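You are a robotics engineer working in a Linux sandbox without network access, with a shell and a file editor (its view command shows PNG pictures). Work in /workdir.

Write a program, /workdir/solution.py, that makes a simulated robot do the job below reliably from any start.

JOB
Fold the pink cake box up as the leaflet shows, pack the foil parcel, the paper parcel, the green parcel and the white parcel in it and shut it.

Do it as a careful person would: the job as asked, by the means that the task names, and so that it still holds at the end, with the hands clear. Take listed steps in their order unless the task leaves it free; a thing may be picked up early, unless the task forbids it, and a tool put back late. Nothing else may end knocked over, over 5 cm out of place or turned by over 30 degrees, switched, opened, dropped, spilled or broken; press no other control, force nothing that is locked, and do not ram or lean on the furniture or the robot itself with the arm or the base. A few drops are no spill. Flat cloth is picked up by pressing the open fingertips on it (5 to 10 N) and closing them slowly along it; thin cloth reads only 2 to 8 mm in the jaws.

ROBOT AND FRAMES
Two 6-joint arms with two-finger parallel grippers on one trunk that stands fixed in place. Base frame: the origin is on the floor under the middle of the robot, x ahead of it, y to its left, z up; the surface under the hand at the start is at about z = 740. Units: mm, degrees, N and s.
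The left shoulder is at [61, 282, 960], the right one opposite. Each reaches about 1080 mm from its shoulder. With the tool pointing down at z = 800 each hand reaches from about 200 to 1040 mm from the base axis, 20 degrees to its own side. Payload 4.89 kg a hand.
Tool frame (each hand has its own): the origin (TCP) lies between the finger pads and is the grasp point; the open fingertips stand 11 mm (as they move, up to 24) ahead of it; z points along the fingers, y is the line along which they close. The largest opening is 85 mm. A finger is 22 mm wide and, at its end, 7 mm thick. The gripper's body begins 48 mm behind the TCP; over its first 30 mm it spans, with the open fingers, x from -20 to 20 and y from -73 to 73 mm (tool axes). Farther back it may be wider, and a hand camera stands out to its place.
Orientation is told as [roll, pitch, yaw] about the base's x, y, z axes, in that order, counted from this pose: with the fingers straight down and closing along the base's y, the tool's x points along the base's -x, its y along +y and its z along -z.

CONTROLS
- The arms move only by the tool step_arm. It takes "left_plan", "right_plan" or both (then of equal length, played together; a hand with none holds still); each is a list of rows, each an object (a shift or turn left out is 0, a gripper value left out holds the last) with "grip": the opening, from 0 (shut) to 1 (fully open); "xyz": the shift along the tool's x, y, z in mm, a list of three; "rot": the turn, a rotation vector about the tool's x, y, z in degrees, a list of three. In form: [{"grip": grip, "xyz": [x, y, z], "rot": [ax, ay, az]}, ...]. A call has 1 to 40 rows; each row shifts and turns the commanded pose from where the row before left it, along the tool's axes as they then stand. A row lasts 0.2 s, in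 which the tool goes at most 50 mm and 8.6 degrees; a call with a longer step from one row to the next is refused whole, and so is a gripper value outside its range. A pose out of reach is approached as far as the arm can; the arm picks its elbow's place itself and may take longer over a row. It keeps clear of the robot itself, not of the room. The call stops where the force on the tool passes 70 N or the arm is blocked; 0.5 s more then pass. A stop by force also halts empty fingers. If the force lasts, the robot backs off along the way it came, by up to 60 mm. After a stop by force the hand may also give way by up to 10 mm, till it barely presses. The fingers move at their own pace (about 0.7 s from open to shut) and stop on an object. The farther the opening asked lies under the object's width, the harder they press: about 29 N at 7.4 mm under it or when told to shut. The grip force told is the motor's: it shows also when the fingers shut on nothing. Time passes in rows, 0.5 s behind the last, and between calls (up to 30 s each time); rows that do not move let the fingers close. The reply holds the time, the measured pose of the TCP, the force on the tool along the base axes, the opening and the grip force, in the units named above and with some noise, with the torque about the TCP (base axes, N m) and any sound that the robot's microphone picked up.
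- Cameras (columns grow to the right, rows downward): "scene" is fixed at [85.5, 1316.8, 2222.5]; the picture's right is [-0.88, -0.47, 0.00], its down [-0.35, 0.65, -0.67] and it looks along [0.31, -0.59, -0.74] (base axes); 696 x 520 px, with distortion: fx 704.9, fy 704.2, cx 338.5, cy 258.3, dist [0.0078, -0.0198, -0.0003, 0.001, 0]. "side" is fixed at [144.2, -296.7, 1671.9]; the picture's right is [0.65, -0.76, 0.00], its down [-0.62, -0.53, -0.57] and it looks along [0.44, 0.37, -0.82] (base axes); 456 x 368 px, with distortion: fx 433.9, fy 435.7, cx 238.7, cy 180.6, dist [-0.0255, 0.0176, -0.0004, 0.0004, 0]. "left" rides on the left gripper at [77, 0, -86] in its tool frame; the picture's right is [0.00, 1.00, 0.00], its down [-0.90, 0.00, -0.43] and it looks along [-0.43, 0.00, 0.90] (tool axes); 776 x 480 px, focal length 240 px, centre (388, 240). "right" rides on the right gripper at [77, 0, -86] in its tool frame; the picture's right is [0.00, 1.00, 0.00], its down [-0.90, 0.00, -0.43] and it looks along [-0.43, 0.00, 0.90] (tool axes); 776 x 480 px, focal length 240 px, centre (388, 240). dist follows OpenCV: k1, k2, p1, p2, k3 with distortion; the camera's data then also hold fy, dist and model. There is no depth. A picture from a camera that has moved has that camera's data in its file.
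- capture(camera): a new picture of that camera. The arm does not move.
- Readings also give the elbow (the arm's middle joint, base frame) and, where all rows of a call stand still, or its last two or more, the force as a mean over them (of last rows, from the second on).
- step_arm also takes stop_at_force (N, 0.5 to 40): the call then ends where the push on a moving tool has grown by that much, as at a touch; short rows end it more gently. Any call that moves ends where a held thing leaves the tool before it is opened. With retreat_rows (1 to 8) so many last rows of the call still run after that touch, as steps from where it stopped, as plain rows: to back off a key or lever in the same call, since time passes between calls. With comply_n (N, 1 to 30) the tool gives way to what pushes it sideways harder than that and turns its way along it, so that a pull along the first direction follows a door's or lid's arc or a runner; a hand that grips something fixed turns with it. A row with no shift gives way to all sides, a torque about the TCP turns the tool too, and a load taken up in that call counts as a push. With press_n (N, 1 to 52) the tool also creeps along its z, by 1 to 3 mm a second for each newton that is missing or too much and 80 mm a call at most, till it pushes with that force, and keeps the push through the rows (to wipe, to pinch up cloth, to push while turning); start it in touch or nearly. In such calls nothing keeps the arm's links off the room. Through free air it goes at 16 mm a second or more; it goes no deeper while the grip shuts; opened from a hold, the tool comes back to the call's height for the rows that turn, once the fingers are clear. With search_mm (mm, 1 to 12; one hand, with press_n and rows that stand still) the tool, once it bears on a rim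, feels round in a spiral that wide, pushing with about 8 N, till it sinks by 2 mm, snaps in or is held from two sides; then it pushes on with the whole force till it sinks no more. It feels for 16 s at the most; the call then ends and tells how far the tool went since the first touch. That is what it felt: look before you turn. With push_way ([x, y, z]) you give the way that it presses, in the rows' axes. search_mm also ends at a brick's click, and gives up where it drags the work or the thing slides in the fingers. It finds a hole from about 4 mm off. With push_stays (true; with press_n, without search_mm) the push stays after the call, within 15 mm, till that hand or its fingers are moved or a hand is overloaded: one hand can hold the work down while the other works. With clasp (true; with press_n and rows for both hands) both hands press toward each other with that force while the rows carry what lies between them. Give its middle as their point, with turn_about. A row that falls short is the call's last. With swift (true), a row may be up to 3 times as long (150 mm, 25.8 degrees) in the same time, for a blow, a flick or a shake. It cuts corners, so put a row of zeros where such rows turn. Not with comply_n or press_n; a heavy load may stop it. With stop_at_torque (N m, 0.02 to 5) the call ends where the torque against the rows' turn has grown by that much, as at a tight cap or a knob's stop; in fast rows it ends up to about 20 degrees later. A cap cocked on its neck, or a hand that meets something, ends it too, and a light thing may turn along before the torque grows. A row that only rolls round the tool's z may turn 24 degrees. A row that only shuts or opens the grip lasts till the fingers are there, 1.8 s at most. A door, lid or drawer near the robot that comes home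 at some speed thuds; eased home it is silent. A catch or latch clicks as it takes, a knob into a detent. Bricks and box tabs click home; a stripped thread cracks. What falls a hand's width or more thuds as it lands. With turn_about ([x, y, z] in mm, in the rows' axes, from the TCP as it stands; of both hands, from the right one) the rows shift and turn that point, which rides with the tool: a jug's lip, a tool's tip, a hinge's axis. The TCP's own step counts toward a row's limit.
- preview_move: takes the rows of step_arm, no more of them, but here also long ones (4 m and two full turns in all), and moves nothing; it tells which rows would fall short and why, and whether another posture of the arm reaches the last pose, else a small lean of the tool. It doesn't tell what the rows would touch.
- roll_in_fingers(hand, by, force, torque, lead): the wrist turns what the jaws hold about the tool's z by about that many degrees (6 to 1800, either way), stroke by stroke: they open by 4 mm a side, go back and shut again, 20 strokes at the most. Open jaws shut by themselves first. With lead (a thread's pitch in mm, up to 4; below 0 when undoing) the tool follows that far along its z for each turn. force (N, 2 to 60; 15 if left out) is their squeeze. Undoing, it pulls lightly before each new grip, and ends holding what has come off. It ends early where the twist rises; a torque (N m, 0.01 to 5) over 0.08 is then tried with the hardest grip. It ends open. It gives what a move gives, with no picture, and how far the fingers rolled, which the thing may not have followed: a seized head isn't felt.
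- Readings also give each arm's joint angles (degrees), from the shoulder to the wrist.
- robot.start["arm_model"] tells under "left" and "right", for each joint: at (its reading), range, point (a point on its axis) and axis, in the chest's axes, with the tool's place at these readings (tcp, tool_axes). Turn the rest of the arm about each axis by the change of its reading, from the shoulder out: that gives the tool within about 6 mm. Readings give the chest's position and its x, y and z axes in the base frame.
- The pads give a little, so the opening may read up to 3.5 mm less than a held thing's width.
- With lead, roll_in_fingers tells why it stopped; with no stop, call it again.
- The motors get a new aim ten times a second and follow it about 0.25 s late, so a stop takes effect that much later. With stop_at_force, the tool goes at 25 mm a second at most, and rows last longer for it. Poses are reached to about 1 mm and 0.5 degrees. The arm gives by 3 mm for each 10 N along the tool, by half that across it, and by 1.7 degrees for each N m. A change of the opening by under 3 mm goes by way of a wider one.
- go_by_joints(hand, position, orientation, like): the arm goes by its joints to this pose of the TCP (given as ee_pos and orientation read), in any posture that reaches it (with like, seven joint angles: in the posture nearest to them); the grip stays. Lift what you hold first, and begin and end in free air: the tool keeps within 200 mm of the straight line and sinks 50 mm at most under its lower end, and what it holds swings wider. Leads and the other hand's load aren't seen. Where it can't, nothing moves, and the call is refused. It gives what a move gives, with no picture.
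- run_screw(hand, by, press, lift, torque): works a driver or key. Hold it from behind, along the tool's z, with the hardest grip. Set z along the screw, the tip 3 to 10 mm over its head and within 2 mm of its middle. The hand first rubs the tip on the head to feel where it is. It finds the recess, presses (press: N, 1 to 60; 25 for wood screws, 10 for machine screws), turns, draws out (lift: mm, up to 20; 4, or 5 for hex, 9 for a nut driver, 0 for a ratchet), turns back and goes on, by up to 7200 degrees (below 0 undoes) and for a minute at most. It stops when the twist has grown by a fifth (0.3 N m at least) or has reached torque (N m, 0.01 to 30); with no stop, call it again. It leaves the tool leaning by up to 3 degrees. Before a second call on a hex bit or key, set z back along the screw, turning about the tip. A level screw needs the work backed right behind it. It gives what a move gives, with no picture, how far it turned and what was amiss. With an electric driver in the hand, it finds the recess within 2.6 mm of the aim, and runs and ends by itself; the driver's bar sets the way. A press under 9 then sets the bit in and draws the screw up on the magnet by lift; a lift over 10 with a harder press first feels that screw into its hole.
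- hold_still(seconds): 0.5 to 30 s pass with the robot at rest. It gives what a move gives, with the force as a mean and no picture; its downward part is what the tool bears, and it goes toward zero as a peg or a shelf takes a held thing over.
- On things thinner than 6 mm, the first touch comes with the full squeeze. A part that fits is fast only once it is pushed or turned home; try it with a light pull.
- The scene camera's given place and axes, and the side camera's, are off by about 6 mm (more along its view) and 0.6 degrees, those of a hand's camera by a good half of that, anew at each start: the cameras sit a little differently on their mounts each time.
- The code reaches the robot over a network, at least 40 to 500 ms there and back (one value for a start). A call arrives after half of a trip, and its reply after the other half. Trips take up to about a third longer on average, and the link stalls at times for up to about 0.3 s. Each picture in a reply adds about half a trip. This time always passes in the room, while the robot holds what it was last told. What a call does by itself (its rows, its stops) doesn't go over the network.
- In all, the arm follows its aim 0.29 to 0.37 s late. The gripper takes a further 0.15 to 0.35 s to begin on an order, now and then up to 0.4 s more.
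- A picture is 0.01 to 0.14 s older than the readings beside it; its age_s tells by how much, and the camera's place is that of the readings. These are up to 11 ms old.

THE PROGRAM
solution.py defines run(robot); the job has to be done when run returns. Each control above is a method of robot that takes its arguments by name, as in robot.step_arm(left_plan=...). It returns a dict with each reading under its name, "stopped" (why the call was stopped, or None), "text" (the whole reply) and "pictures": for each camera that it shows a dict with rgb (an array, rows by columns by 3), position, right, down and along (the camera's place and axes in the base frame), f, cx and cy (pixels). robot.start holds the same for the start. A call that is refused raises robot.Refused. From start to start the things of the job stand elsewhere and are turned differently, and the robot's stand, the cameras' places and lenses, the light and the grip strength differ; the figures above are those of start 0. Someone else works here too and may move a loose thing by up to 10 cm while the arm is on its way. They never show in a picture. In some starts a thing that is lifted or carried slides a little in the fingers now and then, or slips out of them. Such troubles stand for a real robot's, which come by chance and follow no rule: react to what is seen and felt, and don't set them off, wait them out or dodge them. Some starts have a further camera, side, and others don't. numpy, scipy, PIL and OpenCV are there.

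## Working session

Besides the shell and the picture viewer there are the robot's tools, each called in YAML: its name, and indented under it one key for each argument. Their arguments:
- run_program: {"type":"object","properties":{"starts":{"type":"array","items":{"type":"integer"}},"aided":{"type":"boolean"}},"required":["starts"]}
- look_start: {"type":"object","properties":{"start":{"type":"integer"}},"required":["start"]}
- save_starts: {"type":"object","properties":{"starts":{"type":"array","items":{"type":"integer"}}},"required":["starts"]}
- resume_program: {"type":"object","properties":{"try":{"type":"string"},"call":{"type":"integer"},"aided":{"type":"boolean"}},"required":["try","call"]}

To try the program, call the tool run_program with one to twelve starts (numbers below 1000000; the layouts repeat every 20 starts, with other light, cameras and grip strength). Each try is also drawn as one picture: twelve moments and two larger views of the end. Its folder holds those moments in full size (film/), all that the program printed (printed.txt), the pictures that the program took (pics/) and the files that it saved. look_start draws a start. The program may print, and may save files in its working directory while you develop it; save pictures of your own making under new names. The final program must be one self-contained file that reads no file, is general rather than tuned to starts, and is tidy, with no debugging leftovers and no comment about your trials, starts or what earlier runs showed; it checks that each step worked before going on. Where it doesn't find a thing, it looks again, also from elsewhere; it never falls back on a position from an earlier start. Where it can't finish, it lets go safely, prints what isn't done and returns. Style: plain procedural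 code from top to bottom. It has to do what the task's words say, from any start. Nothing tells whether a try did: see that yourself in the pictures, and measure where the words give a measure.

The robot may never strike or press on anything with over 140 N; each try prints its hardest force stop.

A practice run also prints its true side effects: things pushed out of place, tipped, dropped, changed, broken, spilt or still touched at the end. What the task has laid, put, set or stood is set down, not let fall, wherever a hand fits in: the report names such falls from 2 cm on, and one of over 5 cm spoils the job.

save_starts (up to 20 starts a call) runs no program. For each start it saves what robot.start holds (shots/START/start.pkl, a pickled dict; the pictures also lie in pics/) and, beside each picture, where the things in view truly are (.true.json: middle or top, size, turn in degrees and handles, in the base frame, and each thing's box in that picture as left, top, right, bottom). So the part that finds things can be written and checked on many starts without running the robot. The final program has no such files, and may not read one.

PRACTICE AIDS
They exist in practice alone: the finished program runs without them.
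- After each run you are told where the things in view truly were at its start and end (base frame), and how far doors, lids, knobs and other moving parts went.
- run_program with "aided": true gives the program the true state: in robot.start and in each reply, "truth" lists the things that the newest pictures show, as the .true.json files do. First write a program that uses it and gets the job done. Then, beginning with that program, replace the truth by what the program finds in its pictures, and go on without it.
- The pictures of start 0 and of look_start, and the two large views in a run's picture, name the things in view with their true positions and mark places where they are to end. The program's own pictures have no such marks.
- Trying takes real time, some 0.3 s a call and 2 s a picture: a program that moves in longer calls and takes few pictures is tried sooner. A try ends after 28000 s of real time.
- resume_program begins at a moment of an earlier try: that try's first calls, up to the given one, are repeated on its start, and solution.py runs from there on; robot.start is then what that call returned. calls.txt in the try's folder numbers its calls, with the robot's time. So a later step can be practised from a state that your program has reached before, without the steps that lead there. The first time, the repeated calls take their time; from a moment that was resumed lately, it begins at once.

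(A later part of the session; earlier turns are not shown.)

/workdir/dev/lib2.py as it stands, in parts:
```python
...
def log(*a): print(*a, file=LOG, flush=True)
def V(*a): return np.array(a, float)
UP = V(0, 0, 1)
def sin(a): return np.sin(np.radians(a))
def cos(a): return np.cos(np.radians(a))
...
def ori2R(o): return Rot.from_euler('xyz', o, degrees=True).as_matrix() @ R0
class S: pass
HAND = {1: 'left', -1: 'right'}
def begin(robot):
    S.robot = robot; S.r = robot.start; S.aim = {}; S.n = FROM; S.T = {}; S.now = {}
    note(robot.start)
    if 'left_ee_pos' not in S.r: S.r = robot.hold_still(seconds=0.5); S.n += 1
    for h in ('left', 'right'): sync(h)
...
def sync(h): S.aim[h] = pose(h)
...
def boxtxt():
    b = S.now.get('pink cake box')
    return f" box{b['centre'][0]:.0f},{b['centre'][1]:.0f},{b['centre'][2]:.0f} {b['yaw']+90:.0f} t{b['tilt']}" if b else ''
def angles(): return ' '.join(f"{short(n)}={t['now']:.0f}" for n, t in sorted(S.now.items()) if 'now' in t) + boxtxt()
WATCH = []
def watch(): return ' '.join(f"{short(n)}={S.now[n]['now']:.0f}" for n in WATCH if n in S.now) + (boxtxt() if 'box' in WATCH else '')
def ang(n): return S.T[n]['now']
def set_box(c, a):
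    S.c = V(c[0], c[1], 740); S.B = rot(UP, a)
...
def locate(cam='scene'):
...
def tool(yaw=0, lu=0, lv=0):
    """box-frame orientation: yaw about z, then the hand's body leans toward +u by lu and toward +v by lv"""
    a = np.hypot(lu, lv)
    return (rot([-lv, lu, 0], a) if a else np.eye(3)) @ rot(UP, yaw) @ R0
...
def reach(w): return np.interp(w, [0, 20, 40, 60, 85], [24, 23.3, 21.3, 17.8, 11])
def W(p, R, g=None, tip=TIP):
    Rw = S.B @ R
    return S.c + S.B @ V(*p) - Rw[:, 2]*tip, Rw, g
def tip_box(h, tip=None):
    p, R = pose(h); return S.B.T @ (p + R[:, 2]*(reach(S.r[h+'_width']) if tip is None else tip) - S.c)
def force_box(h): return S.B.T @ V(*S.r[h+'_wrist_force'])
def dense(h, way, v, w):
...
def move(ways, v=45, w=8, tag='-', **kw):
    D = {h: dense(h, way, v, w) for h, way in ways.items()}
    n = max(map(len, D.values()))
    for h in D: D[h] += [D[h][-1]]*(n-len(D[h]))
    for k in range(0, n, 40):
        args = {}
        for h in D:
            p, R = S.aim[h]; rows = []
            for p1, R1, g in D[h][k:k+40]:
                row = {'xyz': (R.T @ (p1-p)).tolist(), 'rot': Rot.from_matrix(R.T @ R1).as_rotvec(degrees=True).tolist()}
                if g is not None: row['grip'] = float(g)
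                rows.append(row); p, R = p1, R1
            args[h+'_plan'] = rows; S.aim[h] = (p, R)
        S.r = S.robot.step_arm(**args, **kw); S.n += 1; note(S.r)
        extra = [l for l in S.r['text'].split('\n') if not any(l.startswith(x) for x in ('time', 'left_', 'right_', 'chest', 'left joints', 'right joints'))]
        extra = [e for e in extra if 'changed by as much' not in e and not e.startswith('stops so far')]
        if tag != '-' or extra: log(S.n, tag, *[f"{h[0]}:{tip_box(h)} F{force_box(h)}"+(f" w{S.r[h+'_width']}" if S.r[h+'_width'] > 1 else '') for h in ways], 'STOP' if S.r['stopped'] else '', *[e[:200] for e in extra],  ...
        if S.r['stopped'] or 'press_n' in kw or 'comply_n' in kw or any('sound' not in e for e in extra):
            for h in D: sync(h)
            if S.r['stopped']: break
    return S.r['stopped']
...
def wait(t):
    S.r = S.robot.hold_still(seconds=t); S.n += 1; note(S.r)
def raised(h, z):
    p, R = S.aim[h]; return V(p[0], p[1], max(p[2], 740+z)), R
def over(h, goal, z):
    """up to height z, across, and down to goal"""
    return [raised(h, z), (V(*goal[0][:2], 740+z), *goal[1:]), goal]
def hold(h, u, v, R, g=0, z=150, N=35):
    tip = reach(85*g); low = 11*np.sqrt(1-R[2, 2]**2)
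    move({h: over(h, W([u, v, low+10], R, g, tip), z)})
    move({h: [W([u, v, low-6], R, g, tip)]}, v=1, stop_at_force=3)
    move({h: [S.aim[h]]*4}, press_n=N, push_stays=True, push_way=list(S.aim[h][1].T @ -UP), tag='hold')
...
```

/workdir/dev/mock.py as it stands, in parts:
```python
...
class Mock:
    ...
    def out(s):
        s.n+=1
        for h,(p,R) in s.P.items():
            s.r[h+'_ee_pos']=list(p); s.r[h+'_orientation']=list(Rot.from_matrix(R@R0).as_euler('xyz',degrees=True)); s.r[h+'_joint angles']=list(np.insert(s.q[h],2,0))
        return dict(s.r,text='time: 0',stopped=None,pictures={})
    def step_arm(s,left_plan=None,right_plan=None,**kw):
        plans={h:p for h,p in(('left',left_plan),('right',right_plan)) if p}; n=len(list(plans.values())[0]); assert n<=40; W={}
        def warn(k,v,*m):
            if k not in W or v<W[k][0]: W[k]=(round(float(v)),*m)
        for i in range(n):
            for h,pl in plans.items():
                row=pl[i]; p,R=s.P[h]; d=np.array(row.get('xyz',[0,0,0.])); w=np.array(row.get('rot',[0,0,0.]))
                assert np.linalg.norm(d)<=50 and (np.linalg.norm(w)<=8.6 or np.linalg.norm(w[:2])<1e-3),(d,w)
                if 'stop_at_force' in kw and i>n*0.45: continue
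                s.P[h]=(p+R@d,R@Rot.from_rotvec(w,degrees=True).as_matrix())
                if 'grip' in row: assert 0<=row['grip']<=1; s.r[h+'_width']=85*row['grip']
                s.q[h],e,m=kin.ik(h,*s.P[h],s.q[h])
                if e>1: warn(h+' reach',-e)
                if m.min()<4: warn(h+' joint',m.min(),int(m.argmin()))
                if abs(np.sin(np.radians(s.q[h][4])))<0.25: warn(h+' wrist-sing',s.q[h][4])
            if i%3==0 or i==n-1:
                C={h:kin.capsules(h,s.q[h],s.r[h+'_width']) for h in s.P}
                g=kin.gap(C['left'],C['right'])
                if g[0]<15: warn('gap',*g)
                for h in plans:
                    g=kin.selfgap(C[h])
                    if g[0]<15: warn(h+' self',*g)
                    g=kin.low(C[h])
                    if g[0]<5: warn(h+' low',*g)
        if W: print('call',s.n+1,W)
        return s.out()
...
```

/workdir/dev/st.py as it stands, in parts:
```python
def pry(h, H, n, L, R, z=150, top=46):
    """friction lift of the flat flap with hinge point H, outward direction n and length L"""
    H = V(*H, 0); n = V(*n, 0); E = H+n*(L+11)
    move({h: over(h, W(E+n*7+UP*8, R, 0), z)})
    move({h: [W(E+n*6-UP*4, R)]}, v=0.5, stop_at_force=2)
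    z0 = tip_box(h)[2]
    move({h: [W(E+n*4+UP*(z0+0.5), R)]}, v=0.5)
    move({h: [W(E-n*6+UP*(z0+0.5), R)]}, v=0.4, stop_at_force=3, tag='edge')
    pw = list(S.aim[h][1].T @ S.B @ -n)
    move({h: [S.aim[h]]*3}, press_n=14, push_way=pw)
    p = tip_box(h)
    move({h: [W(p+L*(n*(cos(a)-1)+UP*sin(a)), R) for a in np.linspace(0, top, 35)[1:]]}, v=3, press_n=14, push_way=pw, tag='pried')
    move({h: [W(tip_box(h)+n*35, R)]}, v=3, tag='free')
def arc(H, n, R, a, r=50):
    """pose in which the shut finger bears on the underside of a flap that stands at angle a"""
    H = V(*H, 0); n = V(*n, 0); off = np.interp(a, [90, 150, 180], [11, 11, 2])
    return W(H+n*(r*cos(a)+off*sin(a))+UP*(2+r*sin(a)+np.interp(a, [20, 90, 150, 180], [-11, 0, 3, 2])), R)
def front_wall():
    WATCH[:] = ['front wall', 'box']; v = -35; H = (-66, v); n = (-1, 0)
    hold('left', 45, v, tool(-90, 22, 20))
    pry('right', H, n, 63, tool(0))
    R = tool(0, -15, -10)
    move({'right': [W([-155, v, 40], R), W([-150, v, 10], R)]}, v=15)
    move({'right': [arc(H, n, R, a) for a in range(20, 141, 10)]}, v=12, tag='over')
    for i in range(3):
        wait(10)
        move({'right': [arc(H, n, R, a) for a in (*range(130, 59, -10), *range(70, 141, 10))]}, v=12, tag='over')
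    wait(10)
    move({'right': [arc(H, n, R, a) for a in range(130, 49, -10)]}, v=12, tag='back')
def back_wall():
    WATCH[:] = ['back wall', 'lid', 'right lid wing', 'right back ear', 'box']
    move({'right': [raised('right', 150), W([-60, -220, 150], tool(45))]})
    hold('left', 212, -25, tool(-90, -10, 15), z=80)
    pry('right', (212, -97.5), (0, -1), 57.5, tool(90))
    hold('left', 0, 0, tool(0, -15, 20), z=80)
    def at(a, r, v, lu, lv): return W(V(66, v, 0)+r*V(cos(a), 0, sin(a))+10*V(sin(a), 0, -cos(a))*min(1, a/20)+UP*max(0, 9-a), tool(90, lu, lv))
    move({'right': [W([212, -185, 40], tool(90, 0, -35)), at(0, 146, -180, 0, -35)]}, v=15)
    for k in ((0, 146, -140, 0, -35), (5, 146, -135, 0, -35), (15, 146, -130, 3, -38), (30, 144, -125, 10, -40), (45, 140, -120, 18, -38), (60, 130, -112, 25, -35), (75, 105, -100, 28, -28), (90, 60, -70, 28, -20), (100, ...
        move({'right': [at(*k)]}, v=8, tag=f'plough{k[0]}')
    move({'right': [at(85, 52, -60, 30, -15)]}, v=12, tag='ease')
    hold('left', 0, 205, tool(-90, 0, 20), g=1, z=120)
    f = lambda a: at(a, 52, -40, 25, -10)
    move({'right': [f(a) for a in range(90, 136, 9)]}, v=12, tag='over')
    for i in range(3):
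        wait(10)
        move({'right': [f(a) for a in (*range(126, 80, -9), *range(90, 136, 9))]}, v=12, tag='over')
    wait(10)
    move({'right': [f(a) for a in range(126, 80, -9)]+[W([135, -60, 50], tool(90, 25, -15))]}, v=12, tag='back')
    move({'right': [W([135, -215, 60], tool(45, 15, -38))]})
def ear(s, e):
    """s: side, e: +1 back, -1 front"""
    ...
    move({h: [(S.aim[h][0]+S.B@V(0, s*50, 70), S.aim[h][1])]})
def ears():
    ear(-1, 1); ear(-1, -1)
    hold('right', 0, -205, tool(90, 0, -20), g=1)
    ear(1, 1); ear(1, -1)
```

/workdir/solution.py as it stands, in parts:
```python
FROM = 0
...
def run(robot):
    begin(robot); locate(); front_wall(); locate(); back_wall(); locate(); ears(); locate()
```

View /workdir/pics/top.png

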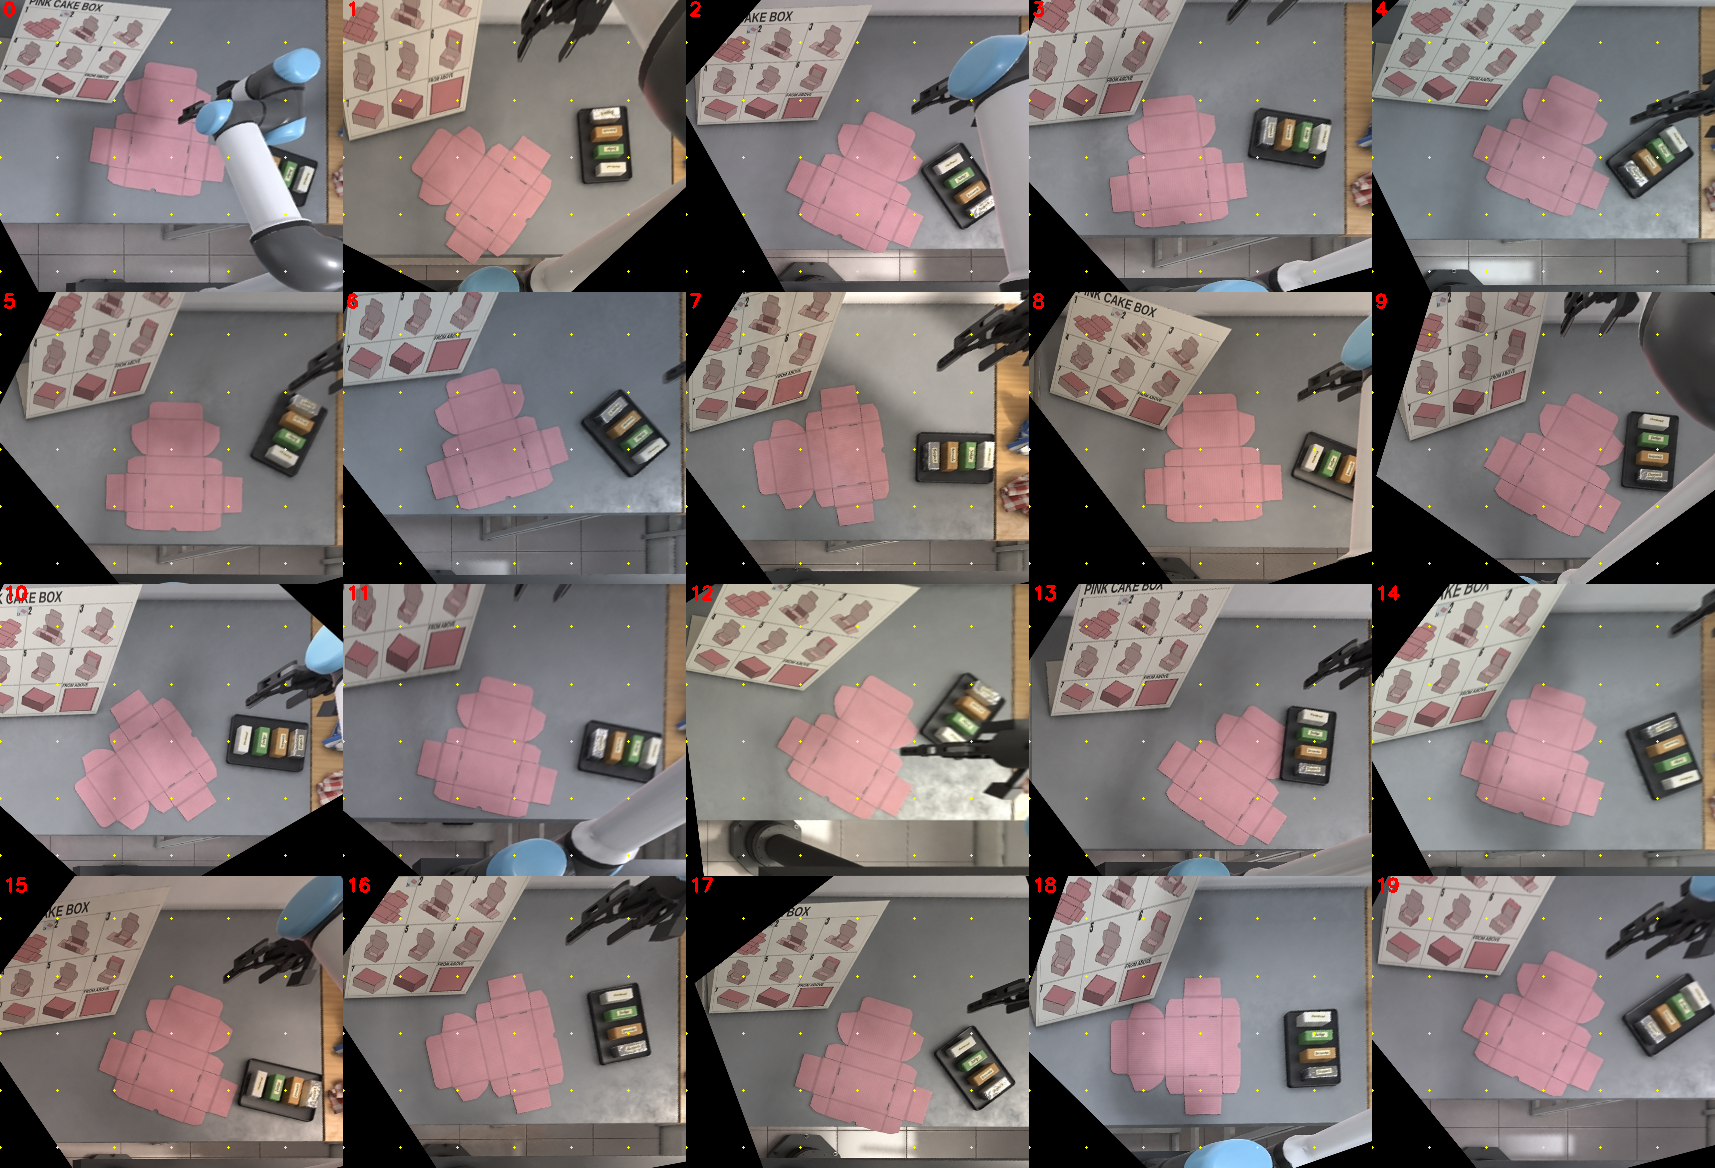

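```bash
cd /workdir; sed -i 's/if i%3==0 or i==n-1:/if i%2==0 or i==n-1 or n<12:/; s/if g\[0\]<15: warn(.gap.,\*g)/if g[0]<28: warn("gap",*g)/' dev/mock.py
python3 - <<'E'
s=open('/workdir/dev/mock.py').read()
s=s.replace("                    g=kin.low(C[h])","""                    g=min((max(float(os.environ.get('LX',660))+0.5*max(p[2]-740-c[2]*.4,0)-p[0],290-p[1],p[2]-1005)-c[2],k) for k,c in C[h].items() for p in np.linspace(c[0],c[1],5))
                    if g[0]<0: warn(h+' leaflet',*g)
                    g=kin.low(C[h])""")
open('/workdir/dev/mock.py','w').write(s)
E
cat > dev/x.py <<'E'
def test():
    WATCH[:] = ['right lid wing', 'box']; h = 'right'
    hold('left', 212, -25, tool(-90, -10, 15))
    n = V(0, -1, 0)
    for lean, f, sp in ((0, 2, 0.4), (1.5, 2, 0.4), (1.5, 1, 0.3), (1.5, 3, 0.6)):
        R = tool(90, 0, lean); out = []
        for i in range(5):
            E = V(212, -166, 0)
            if i == 0: move({h: over(h, W(E+n*7+UP*8, R, 0), 100)})
            else: move({h: [W(tip_box(h)+n*6, R), W(E+n*7+UP*4, R)]}, v=3)
            move({h: [W(E+n*6-UP*4, R)]}, v=0.5, stop_at_force=f)
            p = tip_box(h); f0 = force_box(h)[2]
            move({h: [W(E-n*8+UP*(p[2]-0.3*max(f0, 0)*0-0.4), R)]}, v=sp, stop_at_force=4)
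            q = tip_box(h); f1 = force_box(h)
            move({h: [S.aim[h]]*3}, press_n=14, push_way=list(S.aim[h][1].T @ S.B @ -n))
            out.append([p[2], f0, *q[1:], *f1[1:], *tip_box(h)[1:], *force_box(h)[1:]])
        log(lean, f, sp, watch()); log(np.array(out))
E
cat > B <<'E'
#!/bin/bash
# usage: B FROM 'statements'
cd /workdir; { echo "FROM = $1"; cat dev/lib2.py dev/st.py dev/x.py; echo "def run(robot):"; echo "    begin(robot); $2"; } > solution.py
E
./B 0 "locate(); test()"; python3 dev/mock.py 14
```

```text
call 3 {'left leaflet': (-1, 'cam')}
call 4 {'left leaflet': (-1, 'cam')}
mock ok
```

run_program:
  starts: [14]
  aided: true

```text
start 14: the program ran to its end; ended at 230 s after 84 calls; force stops 0; side effects: cake box lid is still touched; cake box right dust is still touched; picture: runs/016_start14/film.png
truly, at the start (base frame, mm): pink cake box middle [470.0, 261.0, 741.0], turned -108.0 degrees; foil parcel middle [626.0, -141.0, 754.0], turned 112.0 degrees; pink cake box inside top [474.0, 260.0, 742.0], turned -108.0 degrees; paper parcel middle [570.0, -166.0, 754.0], turned 111.0 degrees; green parcel middle [513.0, -191.0, 754.0], turned 110.0 degrees; white parcel middle [456.0, -216.0, 754.0], turned 109.0 degrees; pink cake box lid middle [655.0, 201.0, 741.0], turned to 0.0 degrees (shut 90.0, open 0.0); pink cake box back wall middle [563.0, 231.0, 741.0], turned to -0.0 degrees (shut 90.0, open 0.0); pink cake box left lid wing middle [695.0, 316.0, 741.0], turned to 0.0 degrees (shut 90.0, open 0.0); pink cake box tuck flap middle [744.0, 171.0, 741.0], turned to -0.0 degrees (shut 90.0, open 0.0); pink cake box left back ear middle [603.0, 358.0, 741.0], turned to 0.0 degrees (shut 90.0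, open 0.0); pink cake box right lid wing middle [619.0, 84.0, 741.0], turned to 0.0 degrees (shut 90.0, open 0.0); pink cake box right back ear middle [520.0, 105.0, 741.0], turned to 0.0 degrees (shut 90.0, open 0.0); serving tray middle [541.0, -178.0, 745.0], turned 111.0 degrees; pink cake box left outer wall middle [513.0, 392.0, 741.0], turned to 0.0 degrees (shut 90.0, open 0.0); pink cake box left wall top middle [524.0, 425.0, 741.0], turned to 0.0 degrees (shut 90.0, open 0.0)
truly, at the end (base frame, mm): pink cake box middle [473.0, 262.0, 741.0], turned -108.0 degrees; foil parcel middle [626.0, -141.0, 754.0], turned 112.0 degrees; pink cake box inside top [477.0, 261.0, 742.0], turned -108.0 degrees; paper parcel middle [570.0, -166.0, 754.0], turned 111.0 degrees; green parcel middle [513.0, -191.0, 754.0], turned 110.0 degrees; white parcel middle [456.0, -216.0, 754.0], turned 109.0 degrees; pink cake box lid middle [658.0, 202.0, 741.0], turned to 0.0 degrees (shut 90.0, open 0.0); pink cake box right lid wing middle [623.0, 86.0, 744.0], turned to 7.3 degrees (shut 90.0, open 0.0); pink cake box tuck flap middle [748.0, 173.0, 741.0], turned to 0.3 degrees (shut 90.0, open 0.0); pink cake box back wall middle [566.0, 232.0, 741.0], turned to -0.1 degrees (shut 90.0, open 0.0); pink cake box right back ear middle [524.0, 106.0, 741.0], turned to 0.2 degrees (shut 90.0, open 0.0); pink cake box left lid wing middle [698.0, 318.0, 741.0], turned to 0.3 degrees (shut 90.0, open 0.0); pink cake box left back ear middle [606.0, 359.0, 741.0], turned to 0.1 degrees (shut 90.0, open 0.0); pink cake box right wall top middle [420.0, 98.0, 741.0], turned to -0.0 degrees (shut 90.0, open 0.0); pink cake box right outer wall middle [431.0, 131.0, 741.0], turned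 to 0.0 degrees (shut 90.0, open 0.0); pink cake box right inner wall middle [410.0, 66.0, 741.0], turned to 0.0 degrees (shut 90.0, open 0.0)
truly, parts that move: pink cake box lid turns from 90 (shut) to 0 (open) degrees: 0 at the start, 0 to 0 on the way, 0 at the end; pink cake box back wall turns from 90 (shut) to 0 (open) degrees: -0 at the start, -0.1 to -0 on the way, -0.1 at the end; pink cake box left lid wing turns from 90 (shut) to 0 (open) degrees: 0 at the start, 0 to 0.3 on the way, 0.3 at the end; pink cake box tuck flap turns from 90 (shut) to 0 (open) degrees: -0 at the start, -0 to 0.3 on the way, 0.3 at the end; pink cake box left back ear turns from 90 (shut) to 0 (open) degrees: 0 at the start, 0 to 0.1 on the way, 0.1 at the end; pink cake box right lid wing turns from 90 (shut) to 0 (open) degrees: 0 at the start, 0 to 7.6 on the way, 7.3 at the end; pink cake box right back ear turns from 90 (shut) to 0 (open) degrees: 0 at the start, 0 to 0.2 on the way, 0.2 at the end; pink cake box left outer wall turns from 90 (shut) to 0 (open) degrees: 0 at the start, 0 to 0 on the way, 0 at the end
```

```bash
cd /workdir; ./L | head -50 | cut -c1-260
```

```text
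/workdir/runs/016_start14/
1 cap scene BW=-0 LBE=0 LLW=0 LOW=0 LWT=0 LID=0 RBE=0 RLW=0 TF=-0 box470,261,741 -18 t0
 located [470.2 261.5] -18.2 4
4 hold l:[212.4 -24.2 4. ] F[-8.7 -3. 33.6] RLW=0 box470,261,741 -18 t0
0 2 0.4 RLW=0 box472,262,741 -18 t0
[[ -0.3 0.9 -163.9 0.2 -1.2 1. -163. 0.1 -10.9 0.3]
 [ 0. 1.2 -163.2 0. -2. 1. -163.1 0. -12. 2.5]
 [ -0.1 1.5 -163. 0. -1.7 1.1 -162.9 0. -11.5 1.4]
 [ -0.1 1.3 -163.3 0.1 -2.6 -0.3 -162.9 -0.2 -11.4 1.2]
 [ 0. 0.9 -166.7 0. 0.9 1.6 -162.3 0. -16.5 4.4]]
1.5 2 0.4 RLW=4 box472,262,741 -18 t0
[[ 0.2 1.1 -162. 1. -1.7 -0.6 -161.9 0.6 -13.9 0.9]
 [ -0.1 1. -162.1 0.3 -2.3 -0.5 -161.9 0.2 -13. 1.7]
 [ 0.3 0.1 -164.7 -0.2 -0.3 1.2 -161.9 0.2 -14.7 5.9]
 [ -0.1 1.4 -162. 0.1 -3.6 2.1 -161.9 0.2 -11.5 3.7]
 [ 0.2 0.2 -161.9 0.4 -1.6 0.4 -161.9 0.5 -14.7 1.1]]
1.5 1 0.3 RLW=4 box473,262,741 -18 t0
[[ -0.1 0.9 -161.9 0.1 -2.6 1.1 -161.9 0.2 -12.7 2.8]
 [ 0.1 1.3 -162. -0.1 0.7 0.9 -161.9 0. -14. 4.4]
 [ 0.2 1.6 -161.9 0.1 -2.4 1.5 -161.8 0.2 -13.6 1.1]
 [ -0.1 0.6 -162. 0.2 -0.7 0.8 -161.9 0.3 -15.1 4. ]
 [ 0. 1.5 -161.8 0. 1. 1.7 -161.7 0.1 -15.8 5.6]]
1.5 3 0.6 RLW=7 box473,262,741 -18 t0
[[ 0. 1.7 -161.7 0. 0. 1.4 -161.6 0.1 -16.9 6.1]
 [ -0.1 1.1 -161.7 0.1 -1.8 0.7 -161.6 0.1 -11.9 1.8]
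 [ 0.2 1.8 -161.7 0.7 -1.9 0.6 -161.6 0.3 -13.9 0.9]
 [ -0.2 2. -161.5 0.5 -2.2 0.3 -161.3 0.4 -12.1 1.6]
 [ 0. 1.1 -161.3 0.5 -2.2 0.1 -161.1 0.3 -13.1 1.5]]
```

```bash
cd /workdir; python3 - <<'E'
s=open('dev/st.py').read()
a=s.index('def pry'); b=s.index('def arc')
s=s[:a]+'''def pry(h, H, n, L, R, z=150, top=46):
    """friction lift of the flat flap with hinge point H, outward direction n and length L"""
    H = V(*H, 0); n = V(*n, 0); E = H+n*(L+11)
    move({h: over(h, W(E+n*8+UP*8, R, 0), z)})
    move({h: [W(E+n*7-UP*4, R)]}, v=0.5, stop_at_force=2)
    move({h: [W(E-n*8+UP*(tip_box(h)[2]-0.4), R)]}, v=0.4, stop_at_force=4, tag='edge')
    pw = list(S.aim[h][1].T @ S.B @ -n)
    move({h: [S.aim[h]]*3}, press_n=14, push_way=pw)
    p = tip_box(h)
    move({h: [W(p+L*(n*(cos(a)-1)+UP*sin(a)), R) for a in np.linspace(0, top, 35)[1:]]}, v=3, press_n=14, push_way=pw, tag='pried')
    move({h: [W(tip_box(h)+n*35, R)]}, v=3, tag='free')
def drag(h, c, a, at=(-10, 0), N=10):
    for i in range(3):
        R = tool(0); t = reach(85); c0 = S.c.copy(); a0 = np.degrees(np.arctan2(S.B[1, 0], S.B[0, 0]))
        if np.hypot(*(c0[:2]-c)) < 8 and abs(a-a0) < 2.5: break
        move({h: over(h, W([*at, 10], R, 1, t), 120)})
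        move({h: [W([*at, -4], R, 1, t)]}, v=1, stop_at_force=3)
        z = tip_box(h)[2]; way = []
        for k in np.linspace(0, 1, 9)[1:]:
            set_box(c0[:2]+k*(V(*c)-c0[:2]), a0+k*(a-a0)); way.append(W([*at, z], R, 1, t))
        move({h: way}, v=6, w=2, press_n=N, tag='dragged')
        move({h: [raised(h, 120)]}); locate()
'''+s[b:]
a=s.index('def front_wall'); b=s.index('def back_wall')
s=s[:a]+'''def front_wall():
    WATCH[:] = ['front wall', 'box']; v = -35; H = (-66, v); n = (-1, 0)
    move({'left': [raised('left', 120), W([-150, 80, 140], tool(0), 0)]})
    move({'right': [raised('right', 200), W([-10, -230, 200], tool(45, 0, -20), 0)]})
    hold('right', 25, v, tool(90, 0, -25), z=130)
    pry('left', H, n, 63, tool(0), z=100)
    R = tool(0, -5, 10)
    move({'left': [W([-155, v+40, 40], R), W([-150, v+65, 10], R)]}, v=15); H = (-66, 30)
    move({'left': [arc(H, n, R, a) for a in range(20, 101, 10)]}, v=12, tag='up')
    move({'left': [arc(H, n, R, a) for a in range(90, 59, -10)]}, v=12, tag='ease')
    hold('right', 0, -205, tool(90, 0, -20), g=1, z=120)
    move({'left': [arc(H, n, R, a) for a in range(70, 141, 10)]}, v=12, tag='over')
    for i in range(3):
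        wait(10)
        move({'left': [arc(H, n, R, a) for a in (*range(130, 59, -10), *range(70, 141, 10))]}, v=12, tag='over')
    wait(10)
    move({'left': [arc(H, n, R, a) for a in range(130, 49, -10)]}, v=12, tag='back')
'''+s[b:]
s=s.replace("""    move({'right': [raised('right', 150), W([-60, -220, 150], tool(45))]})
""","")
s=s.replace("hold('left', 212, -25, tool(-90, -10, 15), z=80)","hold('left', 212, -25, tool(0, -10, 15))")
s=s.replace("""    move({'right': [W([135, -215, 60], tool(45, 15, -38))]})
""","""    move({'right': [W([135, -215, 60], tool(45, 15, -38)), W([0, -300, 200], tool(0))]})
""")
s=s[:s.index('def ears()')]+'''def ears():
    ear(1, -1); ear(1, 1)
    hold('left', 0, 205, tool(-90, 0, 20), g=1)
    ear(-1, -1); ear(-1, 1)
'''
open('dev/st.py','w').write(s)
E
./B 0 "locate(); back_wall(); locate(); drag('left', (520, 280), 0); front_wall(); locate(); ears(); locate()"; python3 dev/mock.py 14
./B 0 "locate(); front_wall(); locate(); ears(); locate()"; BOX=520,280,0 python3 dev/mock.py 14;  grep -n "" /tmp/mock/log.txt | cut -c1-18 | awk -F: '{printf "%s | ", $2}'
./B 0 "locate(); back_wall(); locate(); drag('left', (520, 280), 0); front_wall(); locate(); ears(); locate()"
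```

```text
mock ok
mock ok
1    cap scene B |    located [520. | 6 hold r | 9 edge l | 10 edge l | 12 pried l | 13 free l | 15 up l | 16 ease l | 19 hold r | 20 over l | 22 over l | 24 over l | 26 over l | 28 back l | 29    cap scene |    located [520 | 31 ear90 l | 32 ear170 l | 34 ear170 l | 36 ear170 l | 38 back l | 41 ear90 l | 42 ear170 l | 44 ear170 l | 46 ear170 l | 48 back l | 52 hold l | 54 ear90 r | 55 ear170 r | 57 ear170 r | 59 ear170 r | 61 back r | 64 ear90 r | 65 ear170 r | 67 ear170 r | 69 ear170 r | 71 back r | 73    cap scene |    located [520 | 
```

run_program:
  starts: [14]
  aided: true

```text
start 14: the program ran to its end; ended at 440 s after 124 calls; force stops 3, the hardest at 70 N; side effects: cake box left inner is still touched; picture: runs/017_start14/film.png
truly, at the start (base frame, mm): pink cake box middle [470.0, 261.0, 741.0], turned -108.0 degrees; foil parcel middle [626.0, -141.0, 754.0], turned 112.0 degrees; pink cake box inside top [474.0, 260.0, 742.0], turned -108.0 degrees; paper parcel middle [570.0, -166.0, 754.0], turned 111.0 degrees; green parcel middle [513.0, -191.0, 754.0], turned 110.0 degrees; white parcel middle [456.0, -216.0, 754.0], turned 109.0 degrees; pink cake box lid middle [655.0, 201.0, 741.0], turned to 0.0 degrees (shut 90.0, open 0.0); pink cake box back wall middle [563.0, 231.0, 741.0], turned to -0.0 degrees (shut 90.0, open 0.0); pink cake box left lid wing middle [695.0, 316.0, 741.0], turned to 0.0 degrees (shut 90.0, open 0.0); pink cake box tuck flap middle [744.0, 171.0, 741.0], turned to -0.0 degrees (shut 90.0, open 0.0); pink cake box left back ear middle [603.0, 358.0, 741.0], turned to 0.0 degrees (shut 90.0, open 0.0); pink cake box right lid wing middle [619.0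, 84.0, 741.0], turned to 0.0 degrees (shut 90.0, open 0.0); pink cake box right back ear middle [520.0, 105.0, 741.0], turned to 0.0 degrees (shut 90.0, open 0.0); serving tray middle [541.0, -178.0, 745.0], turned 111.0 degrees; pink cake box left outer wall middle [513.0, 392.0, 741.0], turned to 0.0 degrees (shut 90.0, open 0.0); pink cake box left wall top middle [524.0, 425.0, 741.0], turned to 0.0 degrees (shut 90.0, open 0.0)
truly, at the end (base frame, mm): pink cake box middle [569.0, 285.0, 741.0], turned -103.0 degrees; foil parcel middle [626.0, -141.0, 754.0], turned 112.0 degrees; pink cake box inside top [573.0, 284.0, 742.0], turned -103.0 degrees; paper parcel middle [570.0, -166.0, 754.0], turned 111.0 degrees; green parcel middle [513.0, -191.0, 754.0], turned 110.0 degrees; white parcel middle [456.0, -216.0, 754.0], turned 109.0 degrees; pink cake box left inner wall middle [615.0, 486.0, 741.0], turned to 0.1 degrees (shut 90.0, open 0.0); pink cake box left wall top middle [608.0, 453.0, 741.0], turned to -0.0 degrees (shut 90.0, open 0.0); pink cake box left outer wall middle [600.0, 419.0, 741.0], turned to -0.0 degrees (shut 90.0, open 0.0); pink cake box left front ear middle [511.0, 404.0, 780.0], turned to 90.5 degrees (shut 90.0, open 0.0); pink cake box right inner wall middle [523.0, 84.0, 741.0], turned to 0.1 degrees (shut 90.0, open 0.0); pink cake box right wall top middle [530.0, 117.0, 741.0], turned to -0.1 degrees (shut 90.0, open 0.0); pink cake box left back ear middle [693.0, 393.0, 741.0], turned to 0.8 degrees (shut 90.0, open 0.0); pink cake box right back ear middle [633.0, 134.0, 741.0], turned to 0.6 degrees (shut 90.0, open 0.0); pink cake box right outer wall middle [538.0, 151.0, 741.0], turned to 0.0 degrees (shut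 90.0, open 0.0); pink cake box right lid wing middle [734.0, 125.0, 754.0], turned to 31.9 degrees (shut 90.0, open 0.0)
truly, parts that move: pink cake box lid turns from 90 (shut) to 0 (open) degrees: 0 at the start, -0.5 to 5.6 on the way, -0 at the end; pink cake box back wall turns from 90 (shut) to 0 (open) degrees: -0 at the start, -0.1 to 12.5 on the way, 0 at the end; pink cake box left lid wing turns from 90 (shut) to 0 (open) degrees: 0 at the start, 0 to 0.2 on the way, 0.1 at the end; pink cake box tuck flap turns from 90 (shut) to 0 (open) degrees: -0 at the start, -0 to 0.3 on the way, -0 at the end; pink cake box left back ear turns from 90 (shut) to 0 (open) degrees: 0 at the start, 0 to 1.3 on the way, 0.8 at the end; pink cake box right lid wing turns from 90 (shut) to 0 (open) degrees: 0 at the start, 0 to 57.9 on the way, 31.9 at the end; pink cake box right back ear turns from 90 (shut) to 0 (open) degrees: 0 at the start, 0 to 0.9 on the way, 0.6 at the end; pink cake box left outer wall turns from 90 (shut) to 0 (open) degrees: 0 at the start, 0 to 1.2 on the way, -0 at the end
```

```bash
cd /workdir; ./L | head -90 | cut -c1-230
```

```text
/workdir/runs/017_start14/
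1 cap scene BW=-0 LBE=0 LLW=0 LOW=0 LWT=0 LID=0 RBE=0 RLW=0 TF=-0 box470,261,741 -18 t0
 located [470.2 261.5] -18.2 4
4 hold l:[212.4 -24.2 3. ] F[-7.2 -2.8 34. ] BW=-0 LID=0 RLW=0 RBE=0 box470,261,741 -18 t0
7 edge r:[ 212. -164.6 0.4] F[-0.1 -2.8 0.4] STOP BW=-0 LID=0 RLW=0 RBE=0 box470,261,741 -18 t0
9 pried BW=-0 LID=0 RLW=54 RBE=0 box471,262,741 -18 t0
10 free BW=-0 LID=0 RLW=24 RBE=0 box471,262,741 -18 t0
13 hold l:[1.1 0.6 4.4] F[-2.5 -1.3 36.7] BW=0 RLW=24 RBE=0 box471,262,741 -18 t0
15 plough0 BW=0 LID=-0 RLW=34 RBE=0 box471,262,741 -18 t0
16 plough5 BW=0 LID=-0 RLW=41 RBE=0 box471,262,741 -18 t0
17 plough15 BW=4 LID=1 RLW=49 RBE=0 box471,262,741 -18 t0
18 plough30 BW=12 LID=6 RLW=58 RBE=0 box471,262,741 -18 t0
19 plough45 BW=0 RLW=33 RBE=0 box471,262,741 -18 t0
20 plough60 BW=0 RLW=33 RBE=0 box471,262,741 -18 t0
21 plough75 BW=0 RLW=33 RBE=0 box471,262,741 -18 t0
22 plough90 BW=0 LID=-0 RLW=33 RBE=0 box471,262,741 -18 t0
23 plough100 BW=0 LID=-0 RLW=33 RBE=0 box471,262,741 -18 t0
24 ease BW=0 LID=-0 RLW=33 RBE=0 box471,262,741 -18 t0
27 hold l:[ -1.9 206. 4.3] F[-3.1 -5.9 33.4] w86.0 BW=0 LID=-0 RLW=33 RBE=0 box471,262,741 -18 t0
28 over BW=0 RBE=0 box471,262,741 -18 t0
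30 over BW=0 RBE=0 box471,262,741 -18 t0
32 over BW=0 RBE=0 box471,262,741 -18 t0
34 over BW=0 RBE=0 box471,263,741 -18 t0
36 back BW=0 LID=-0 RLW=33 RBE=0 box471,263,741 -18 t0
38 cap scene BW=0 FW=0 LBE=0 LFE=0 LIW=0 LLW=0 LOW=-0 LWT=-0 RIW=-0 RWT=-0 box471,263,741 -18 t0
 located [471.5 262.5] -18.0 5
41 dragged l:[-11.4 0.1 -2. ] F[-2.3 -0.9 8.5] w87.8 BW=0 RBE=0 box509,268,741 -10 t0
42 - l:[-8.1 1.6 26.5] F[ 0.9 0.9 -2.3] w85.2 STOP stopped in row 3 (left hand): the held thing left the tool; the commanded pose is now the measured one BW=0 RBE=0 box510,268,741 -10 t0
43 cap scene BW=0 FW=0 LBE=0 LFE=0 LOW=0 LWT=-0 RBE=0 RFE=0 ROW=0 RWT=-0 box510,268,741 -10 t0
 located [509.8 268.2] -9.7 6
46 dragged l:[-10.2 -0.8 0.9] F[-2.1 -2.8 9.1] w86.2 BW=-0 RBE=0 box521,273,741 -6 t0
47 - l:[-8.4 0.3 20.9] F[-0.5 0.2 -0.1] w85.1 STOP stopped in row 3 (left hand): the held thing left the tool; the commanded pose is now the measured one BW=-0 RBE=0 box521,273,741 -6 t0
48 cap scene BW=-0 FW=0 LBE=0 LFE=0 LOW=0 LWT=-0 RBE=0 RFE=0 ROW=0 RWT=-0 box521,273,741 -6 t0
 located [520.5 273. ] -6.2 6
51 dragged l:[-9.5 -1.4 1.1] F[-1.4 -2.5 7.7] w85.7 BW=0 RBE=0 box521,275,741 -6 t0
53 cap scene BW=0 FW=0 LBE=0 LFE=0 LOW=0 LWT=-0 RBE=0 RFE=0 ROW=0 RWT=-0 box521,275,741 -6 t0
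 located [521.3 274.8] -5.7 6
58 hold r:[ 23.9 -32.1 6. ] F[-7.5 -6. 33.9] FW=0 box521,275,741 -6 t0
61 edge l:[-146.9 -36.5 0. ] F[-0. 0.3 1.1] STOP FW=0 box522,275,741 -6 t0
63 pried l:[-117.5 -35.9 46.6] F[-8.5 0.5 4.8] FW=47 box524,275,741 -5 t0
64 free l:[-150. -37. 45.1] F[0.6 0.8 0.7] FW=19 box524,276,741 -5 t0
66 up l:[-121.5 31.7 6.9] F[-0.6 -0.6 -0.2] STOP stopped in row 5 (right hand): the force on the tool passed its limit at 70 N (the readings are from after the stop); the commanded pose is now the measured one FW=24 box533,275,741
67 ease l:[-101.7 28.6 41.3] F[-0.6 0.6 -0.1] FW=43 box543,274,741 -10 t0
70 hold r:[ 6.8 -203.7 4.4] F[-6. -4.3 34. ] w85.6 FW=28 box545,273,741 -10 t0
71 over l:[-36. 27.6 36.3] F[-0.2 0.3 0.8] FW=28 box545,273,741 -10 t0
73 over l:[-35.8 28.4 37. ] F[-0.4 0.6 1. ] FW=28 box545,273,741 -10 t0
75 over l:[-36.3 27.3 37.6] F[ 0.1 -0.5 0. ] FW=28 box545,273,741 -10 t0
77 over l:[-36.5 27.8 37.5] F[ 0.9 -0.4 0.3] FW=28 box545,273,741 -10 t0
79 back l:[-107.2 29.1 34.7] F[-0.3 -0. -0.8] FW=28 box545,273,741 -10 t0
80 cap scene FW=28 LFE=-0 LOW=0 LWT=-0 RBE=0 RFE=0 RIW=0 RLW=32 ROW=-0 RWT=-0 box545,273,741 -10 t0
 located [545.2 273.5] -9.9 5
81 - l:[-92.6 174.5 3. ] F[-1.3 -1.4 5.8] STOP stopped in row 11 (left hand): the force on the tool passed its limit at 70 N (the readings are from after the stop); the commanded pose is now the measured one LFE=-1 FW=24 box545,27
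82 ear90 l:[-61. 111.8 48.2] F[-1. 0.1 -0.3] LFE=68 FW=20 box550,247,741 -10 t0
83 ear170 l:[-72.6 61.3 19.1] F[-0. -0.5 0.5] LFE=153 FW=18 box550,248,741 -10 t0
85 ear170 l:[-74.1 63.1 22.6] F[0.8 0.3 0.5] LFE=148 FW=20 box549,248,741 -10 t0
87 ear170 l:[-73.9 60.5 21.1] F[-0.1 0.8 0. ] LFE=153 FW=20 box549,248,741 -10 t0
89 back l:[-65.2 138.1 35.5] F[ 0.2 -0.1 0.2] LFE=92 FW=20 box549,248,741 -10 t0
92 ear90 l:[ 82.9 112.5 45.1] F[ 0.2 -0.2 -0.2] LBE=0 LLW=0 box550,248,741 -10 t0
93 ear170 l:[83.3 61.4 10. ] F[ 0.8 -0.5 0. ] LBE=0 BW=-0 box550,248,741 -10 t0
95 ear170 l:[83.9 60.5 10.6] F[-0.3 -0.7 -0.8] LBE=0 BW=-0 box550,248,741 -10 t0
97 ear170 l:[83.1 60.9 10.7] F[ 0.6 0.8 -0.2] LBE=0 BW=-0 box550,248,741 -10 t0
99 back l:[ 83.6 138.2 30.7] F[ 0.1 0.5 -1.2] LBE=0 LLW=0 box550,248,741 -10 t0
103 hold l:[ 2.2 206.1 3.7] F[-1.7 -6.8 35.5] w85.4 LBE=0 box550,248,741 -10 t0
104 - r:[ -89.4 -184.9 4.5] F[-1. -2.5 5.4] w9.4 STOP stopped in row 19 (right hand): the force on the tool passed its limit at 70 N (the readings are from after the stop); the commanded pose is now the measured one RFE=-11 FW=12 
105 ear90 r:[ -67.5 -111.8 47.8] F[ 0.5 0.7 -0.2] RFE=-1 FW=21 box569,285,741 -13 t0
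106 ear170 r:[-77.8 -60.9 17.7] F[-0.6 -0.3 0.4] RFE=-1 FW=21 box569,285,741 -13 t0
108 ear170 r:[-77.9 -59.4 16.8] F[ 1.1 -0.3 0. ] RFE=-1 FW=21 box569,285,741 -13 t0
110 ear170 r:[-78.3 -61.5 18.1] F[-0.3 -0.8 -0.8] RFE=-1 FW=21 box569,285,741 -13 t0
112 back r:[ -70.9 -138.8 33.7] F[-0.6 0.3 -0.2] RFE=-1 FW=21 box569,285,741 -13 t0
115 ear90 r:[ 83. -111.5 44.9] F[-0. -0.5 0.1] RBE=1 RLW=32 box569,285,741 -13 t0
116 ear170 r:[ 82.8 -59.4 11.3] F[-0.7 0.2 -0.2] RBE=1 BW=-0 box569,285,741 -13 t0
118 ear170 r:[ 83.5 -60.1 8.9] F[-0.3 -0.6 0.6] RBE=1 BW=-0 box569,285,741 -13 t0
120 ear170 r:[ 83.6 -59.7 10.7] F[-0.2 -0.3 0. ] RBE=1 BW=0 box569,285,741 -13 t0
122 back r:[ 83.2 -139. 30. ] F[ 0.5 0.3 -0.7] RBE=1 RLW=32 box569,285,741 -13 t0
124 cap scene LBE=1 LFE=90 LIW=0 LOW=-0 LWT=-0 RBE=1 RIW=0 RLW=32 ROW=0 RWT=-0 box569,285,741 -13 t0
 located [569. 285.] -13.0 4
```

```bash
cd /workdir
cat > L <<'E'
#!/bin/bash
for d in $(ls -d /workdir/runs/*/ | tail -${1:-1}); do echo $d; sed -e 's/stopped in row \([0-9]*\) ([a-z ]*): the force on the tool changed by as much as was asked; the commanded pose now lies on the row.s line, as far along as the tool got/TOUCH\1/g' -e 's/  */ /g' -e 's/\[ /[/g' -e 's/the commanded pose is now the measured one//' $d/log.txt | cut -c1-240; done
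E
python3 - <<'E'
s=open('dev/lib2.py').read()
s=s.replace("""        if S.r['stopped'] or 'press_n' in kw""","""        if S.r['stopped'] and 'held thing left' in S.r['text']:
            for h in D: sync(h)
            return move({h: [D[h][-1]] for h in D}, v, w, tag, **kw)
        if S.r['stopped'] and 'changed by as much' not in S.r['text'] or 'out of reach' in S.r['text']: raise Abort()
        if S.r['stopped'] or 'press_n' in kw""")
s=s.replace("class S: pass","class S: pass\nclass Abort(Exception): pass")
s=s.replace("""        if tag != '-' or extra: log(S.n, tag, *[f"{h[0]}:{tip_box(h)} F{force_box(h)}"+(f" w{S.r[h+'_width']}" if S.r[h+'_width'] > 1 else '') for h in ways], 'STOP' if S.r['stopped'] else '', *[e[:200] for e in extra], watch())""",
"""        if tag != '-' or extra: log(S.n, tag, *[f"{h[0]}:{tip_box(h).round().astype(int)} F{force_box(h)}"+(f" w{S.r[h+'_width']}" if 1 < S.r[h+'_width'] < 84 else '') for h in ways], *[e[:200] for e in extra], watch())""")
s=s.replace("    D = {h: dense(h, way, v, w) for h, way in ways.items()}","    D = {h: dense(h, way, v, w) for h, way in ways.items()}; ways = list(ways)")
s=s.replace("""+ (boxtxt() if 'box' in WATCH else '')""","""+ newbox()""")
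s=s.replace("WATCH = []","""WATCH = []; LAST = ['']
def newbox():
    t = boxtxt()
    if t in ('', LAST[0]): return ''
    LAST[0] = t; return t""")
open('dev/lib2.py','w').write(s)
s=open('dev/st.py').read()
s=s.replace("""    move({h: [W(tip_box(h)+n*35, R)]}, v=3, tag='free')
""","")
a=s.index("    R = tool(0, -5, 10)"); b=s.index("    hold('right', 0, -205")
s=s[:a]+"""    move({'left': [arc(H, n, tool(0, -5, 5), a) for a in range(70, 101, 10)]}, v=6, tag='up')
    R = tool(0, -5, 10); H = (-66, 0)
    move({'left': [arc(H, n, R, a) for a in range(90, 59, -10)]}, v=12, tag='ease')
"""+s[b:]
a=s.index("    pry('right', (212"); b=s.index("    hold('left', 0, 205")
s=s[:a]+"""    pry('right', (212, -97.5), (0, -1), 57.5, tool(-90), top=38)
    move({'right': [W([212, -195, 40], tool(-90))]}, v=6)
    hold('left', 0, 0, tool(0, -15, 20), z=80)
    def at(a, r, v, lu, lv): return W(V(66, v, 0)+r*V(cos(a), 0, sin(a))+10*V(sin(a), 0, -cos(a))*min(1, a/20)+UP*max(0, 11-a), tool(-90, lu, lv))
    move({'right': [W([212, -185, 40], tool(-90, 0, -50)), at(0, 146, -180, 0, -50)]}, v=15)
    for k in ((0, 146, -125, 0, -50), (3, 146, -110, 0, -50), (7, 146, -98, 0, -50), (14, 146, -85, 3, -50), (30, 144, -75, 15, -50), (45, 140, -70, 28, -42), (60, 130, -70, 35, -32), (75, 105, -65, 35, -22), (90, 60, -60, 30, -15), (100, 52, -60, 25, -15)):
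        move({'right': [at(*k)]}, v=6, tag=f'plough{k[0]}')
    move({'right': [at(85, 52, -60, 30, -15)]}, v=12, tag='ease')
"""+s[b:]
s=s.replace("[W([135, -60, 50], tool(90, 25, -15))]","[W([135, -60, 50], tool(-90, 25, -15))]").replace("tool(45, 15, -38)","tool(-45, 15, -38)")
a=s.index('def drag'); b=s.index('def arc')
s=s[:a]+'''def drag(h, c, a, at=(-10, 0), N=6, rate=0.1, v=16, tries=3):
    for i in range(tries):
        t = reach(85); c0 = S.c.copy(); a0 = np.degrees(np.arctan2(S.B[1, 0], S.B[0, 0])); R = tool(0)
        if np.hypot(*(c0[:2]-c)) < 8 and abs(a-a0) < 2.5: break
        move({h: over(h, W([*at, 10], R, 1, t), 120)})
        move({h: [W([*at, -4], R, 1, t)]}, v=1, stop_at_force=3)
        z = tip_box(h)[2]; way = []; loops = int(np.ceil(abs(a-a0)/rate/100))
        for k in np.linspace(0, 1, 8*loops+1)[1:]:
            set_box(c0[:2]+k*(V(*c)-c0[:2])+16*V(cos(360*loops*k)-1, sin(360*loops*k)), a0+k*(a-a0)); way.append(W([*at, z], R, 1, t))
        for k in range(0, len(way), 16): move({h: way[k:k+16]}, v=v, w=8, press_n=N)
        move({h: [raised(h, 120)]}); locate()
'''+s[b:]
open('dev/st.py','w').write(s)
open('dev/x.py','w').write('''def test():
    for a, N, rate, v in ((60, 4, 0.1, 20), (30, 8, 0.1, 20), (0, 4, 0.2, 20), (30, 3, 0.1, 7), (0, 6, 0.06, 25)):
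        a0 = np.degrees(np.arctan2(S.B[1, 0], S.B[0, 0])); log('try', round(a0), a, N, rate, v)
        drag('left', (500, 220), a, (20, 0), N, rate, v, 1)
''')
E
cat > B <<'E'
#!/bin/bash
# usage: B FROM 'statements'
cd /workdir; { echo "FROM = $1"; cat dev/lib2.py dev/st.py dev/x.py; echo "def run(robot):"; echo "    begin(robot)"; echo "    try:"; echo -e "        $2"; echo "    except Abort: log('ABORT', S.r['left_joint angles'], S.r['right_joint angles'])"; } > solution.py
E
./B 0 "locate()\n        if S.B[0,0]<0.5: return test()\n        back_wall(); locate(); drag('left', (520, 280), 0); front_wall(); locate(); ears(); locate()"; python3 dev/mock.py 14;BOX=520,280,0 python3 dev/mock.py 14;python3 dev/mock.py 18
```

```text
call 8 {'gap': (28, 'body', 'cam')}
call 9 {'gap': (28, 'body', 'cam')}
call 10 {'gap': (27, 'body', 'cam')}
mock ok
call 2 {'left leaflet': (-35, 'body')}
call 3 {'left leaflet': (-35, 'body')}
call 4 {'left leaflet': (-35, 'body')}
call 8 {'gap': (28, 'body', 'cam')}
call 9 {'gap': (28, 'body', 'cam')}
call 10 {'gap': (27, 'body', 'cam')}
call 12 {'left leaflet': (-31, 'body')}
mock ok
mock ok
```

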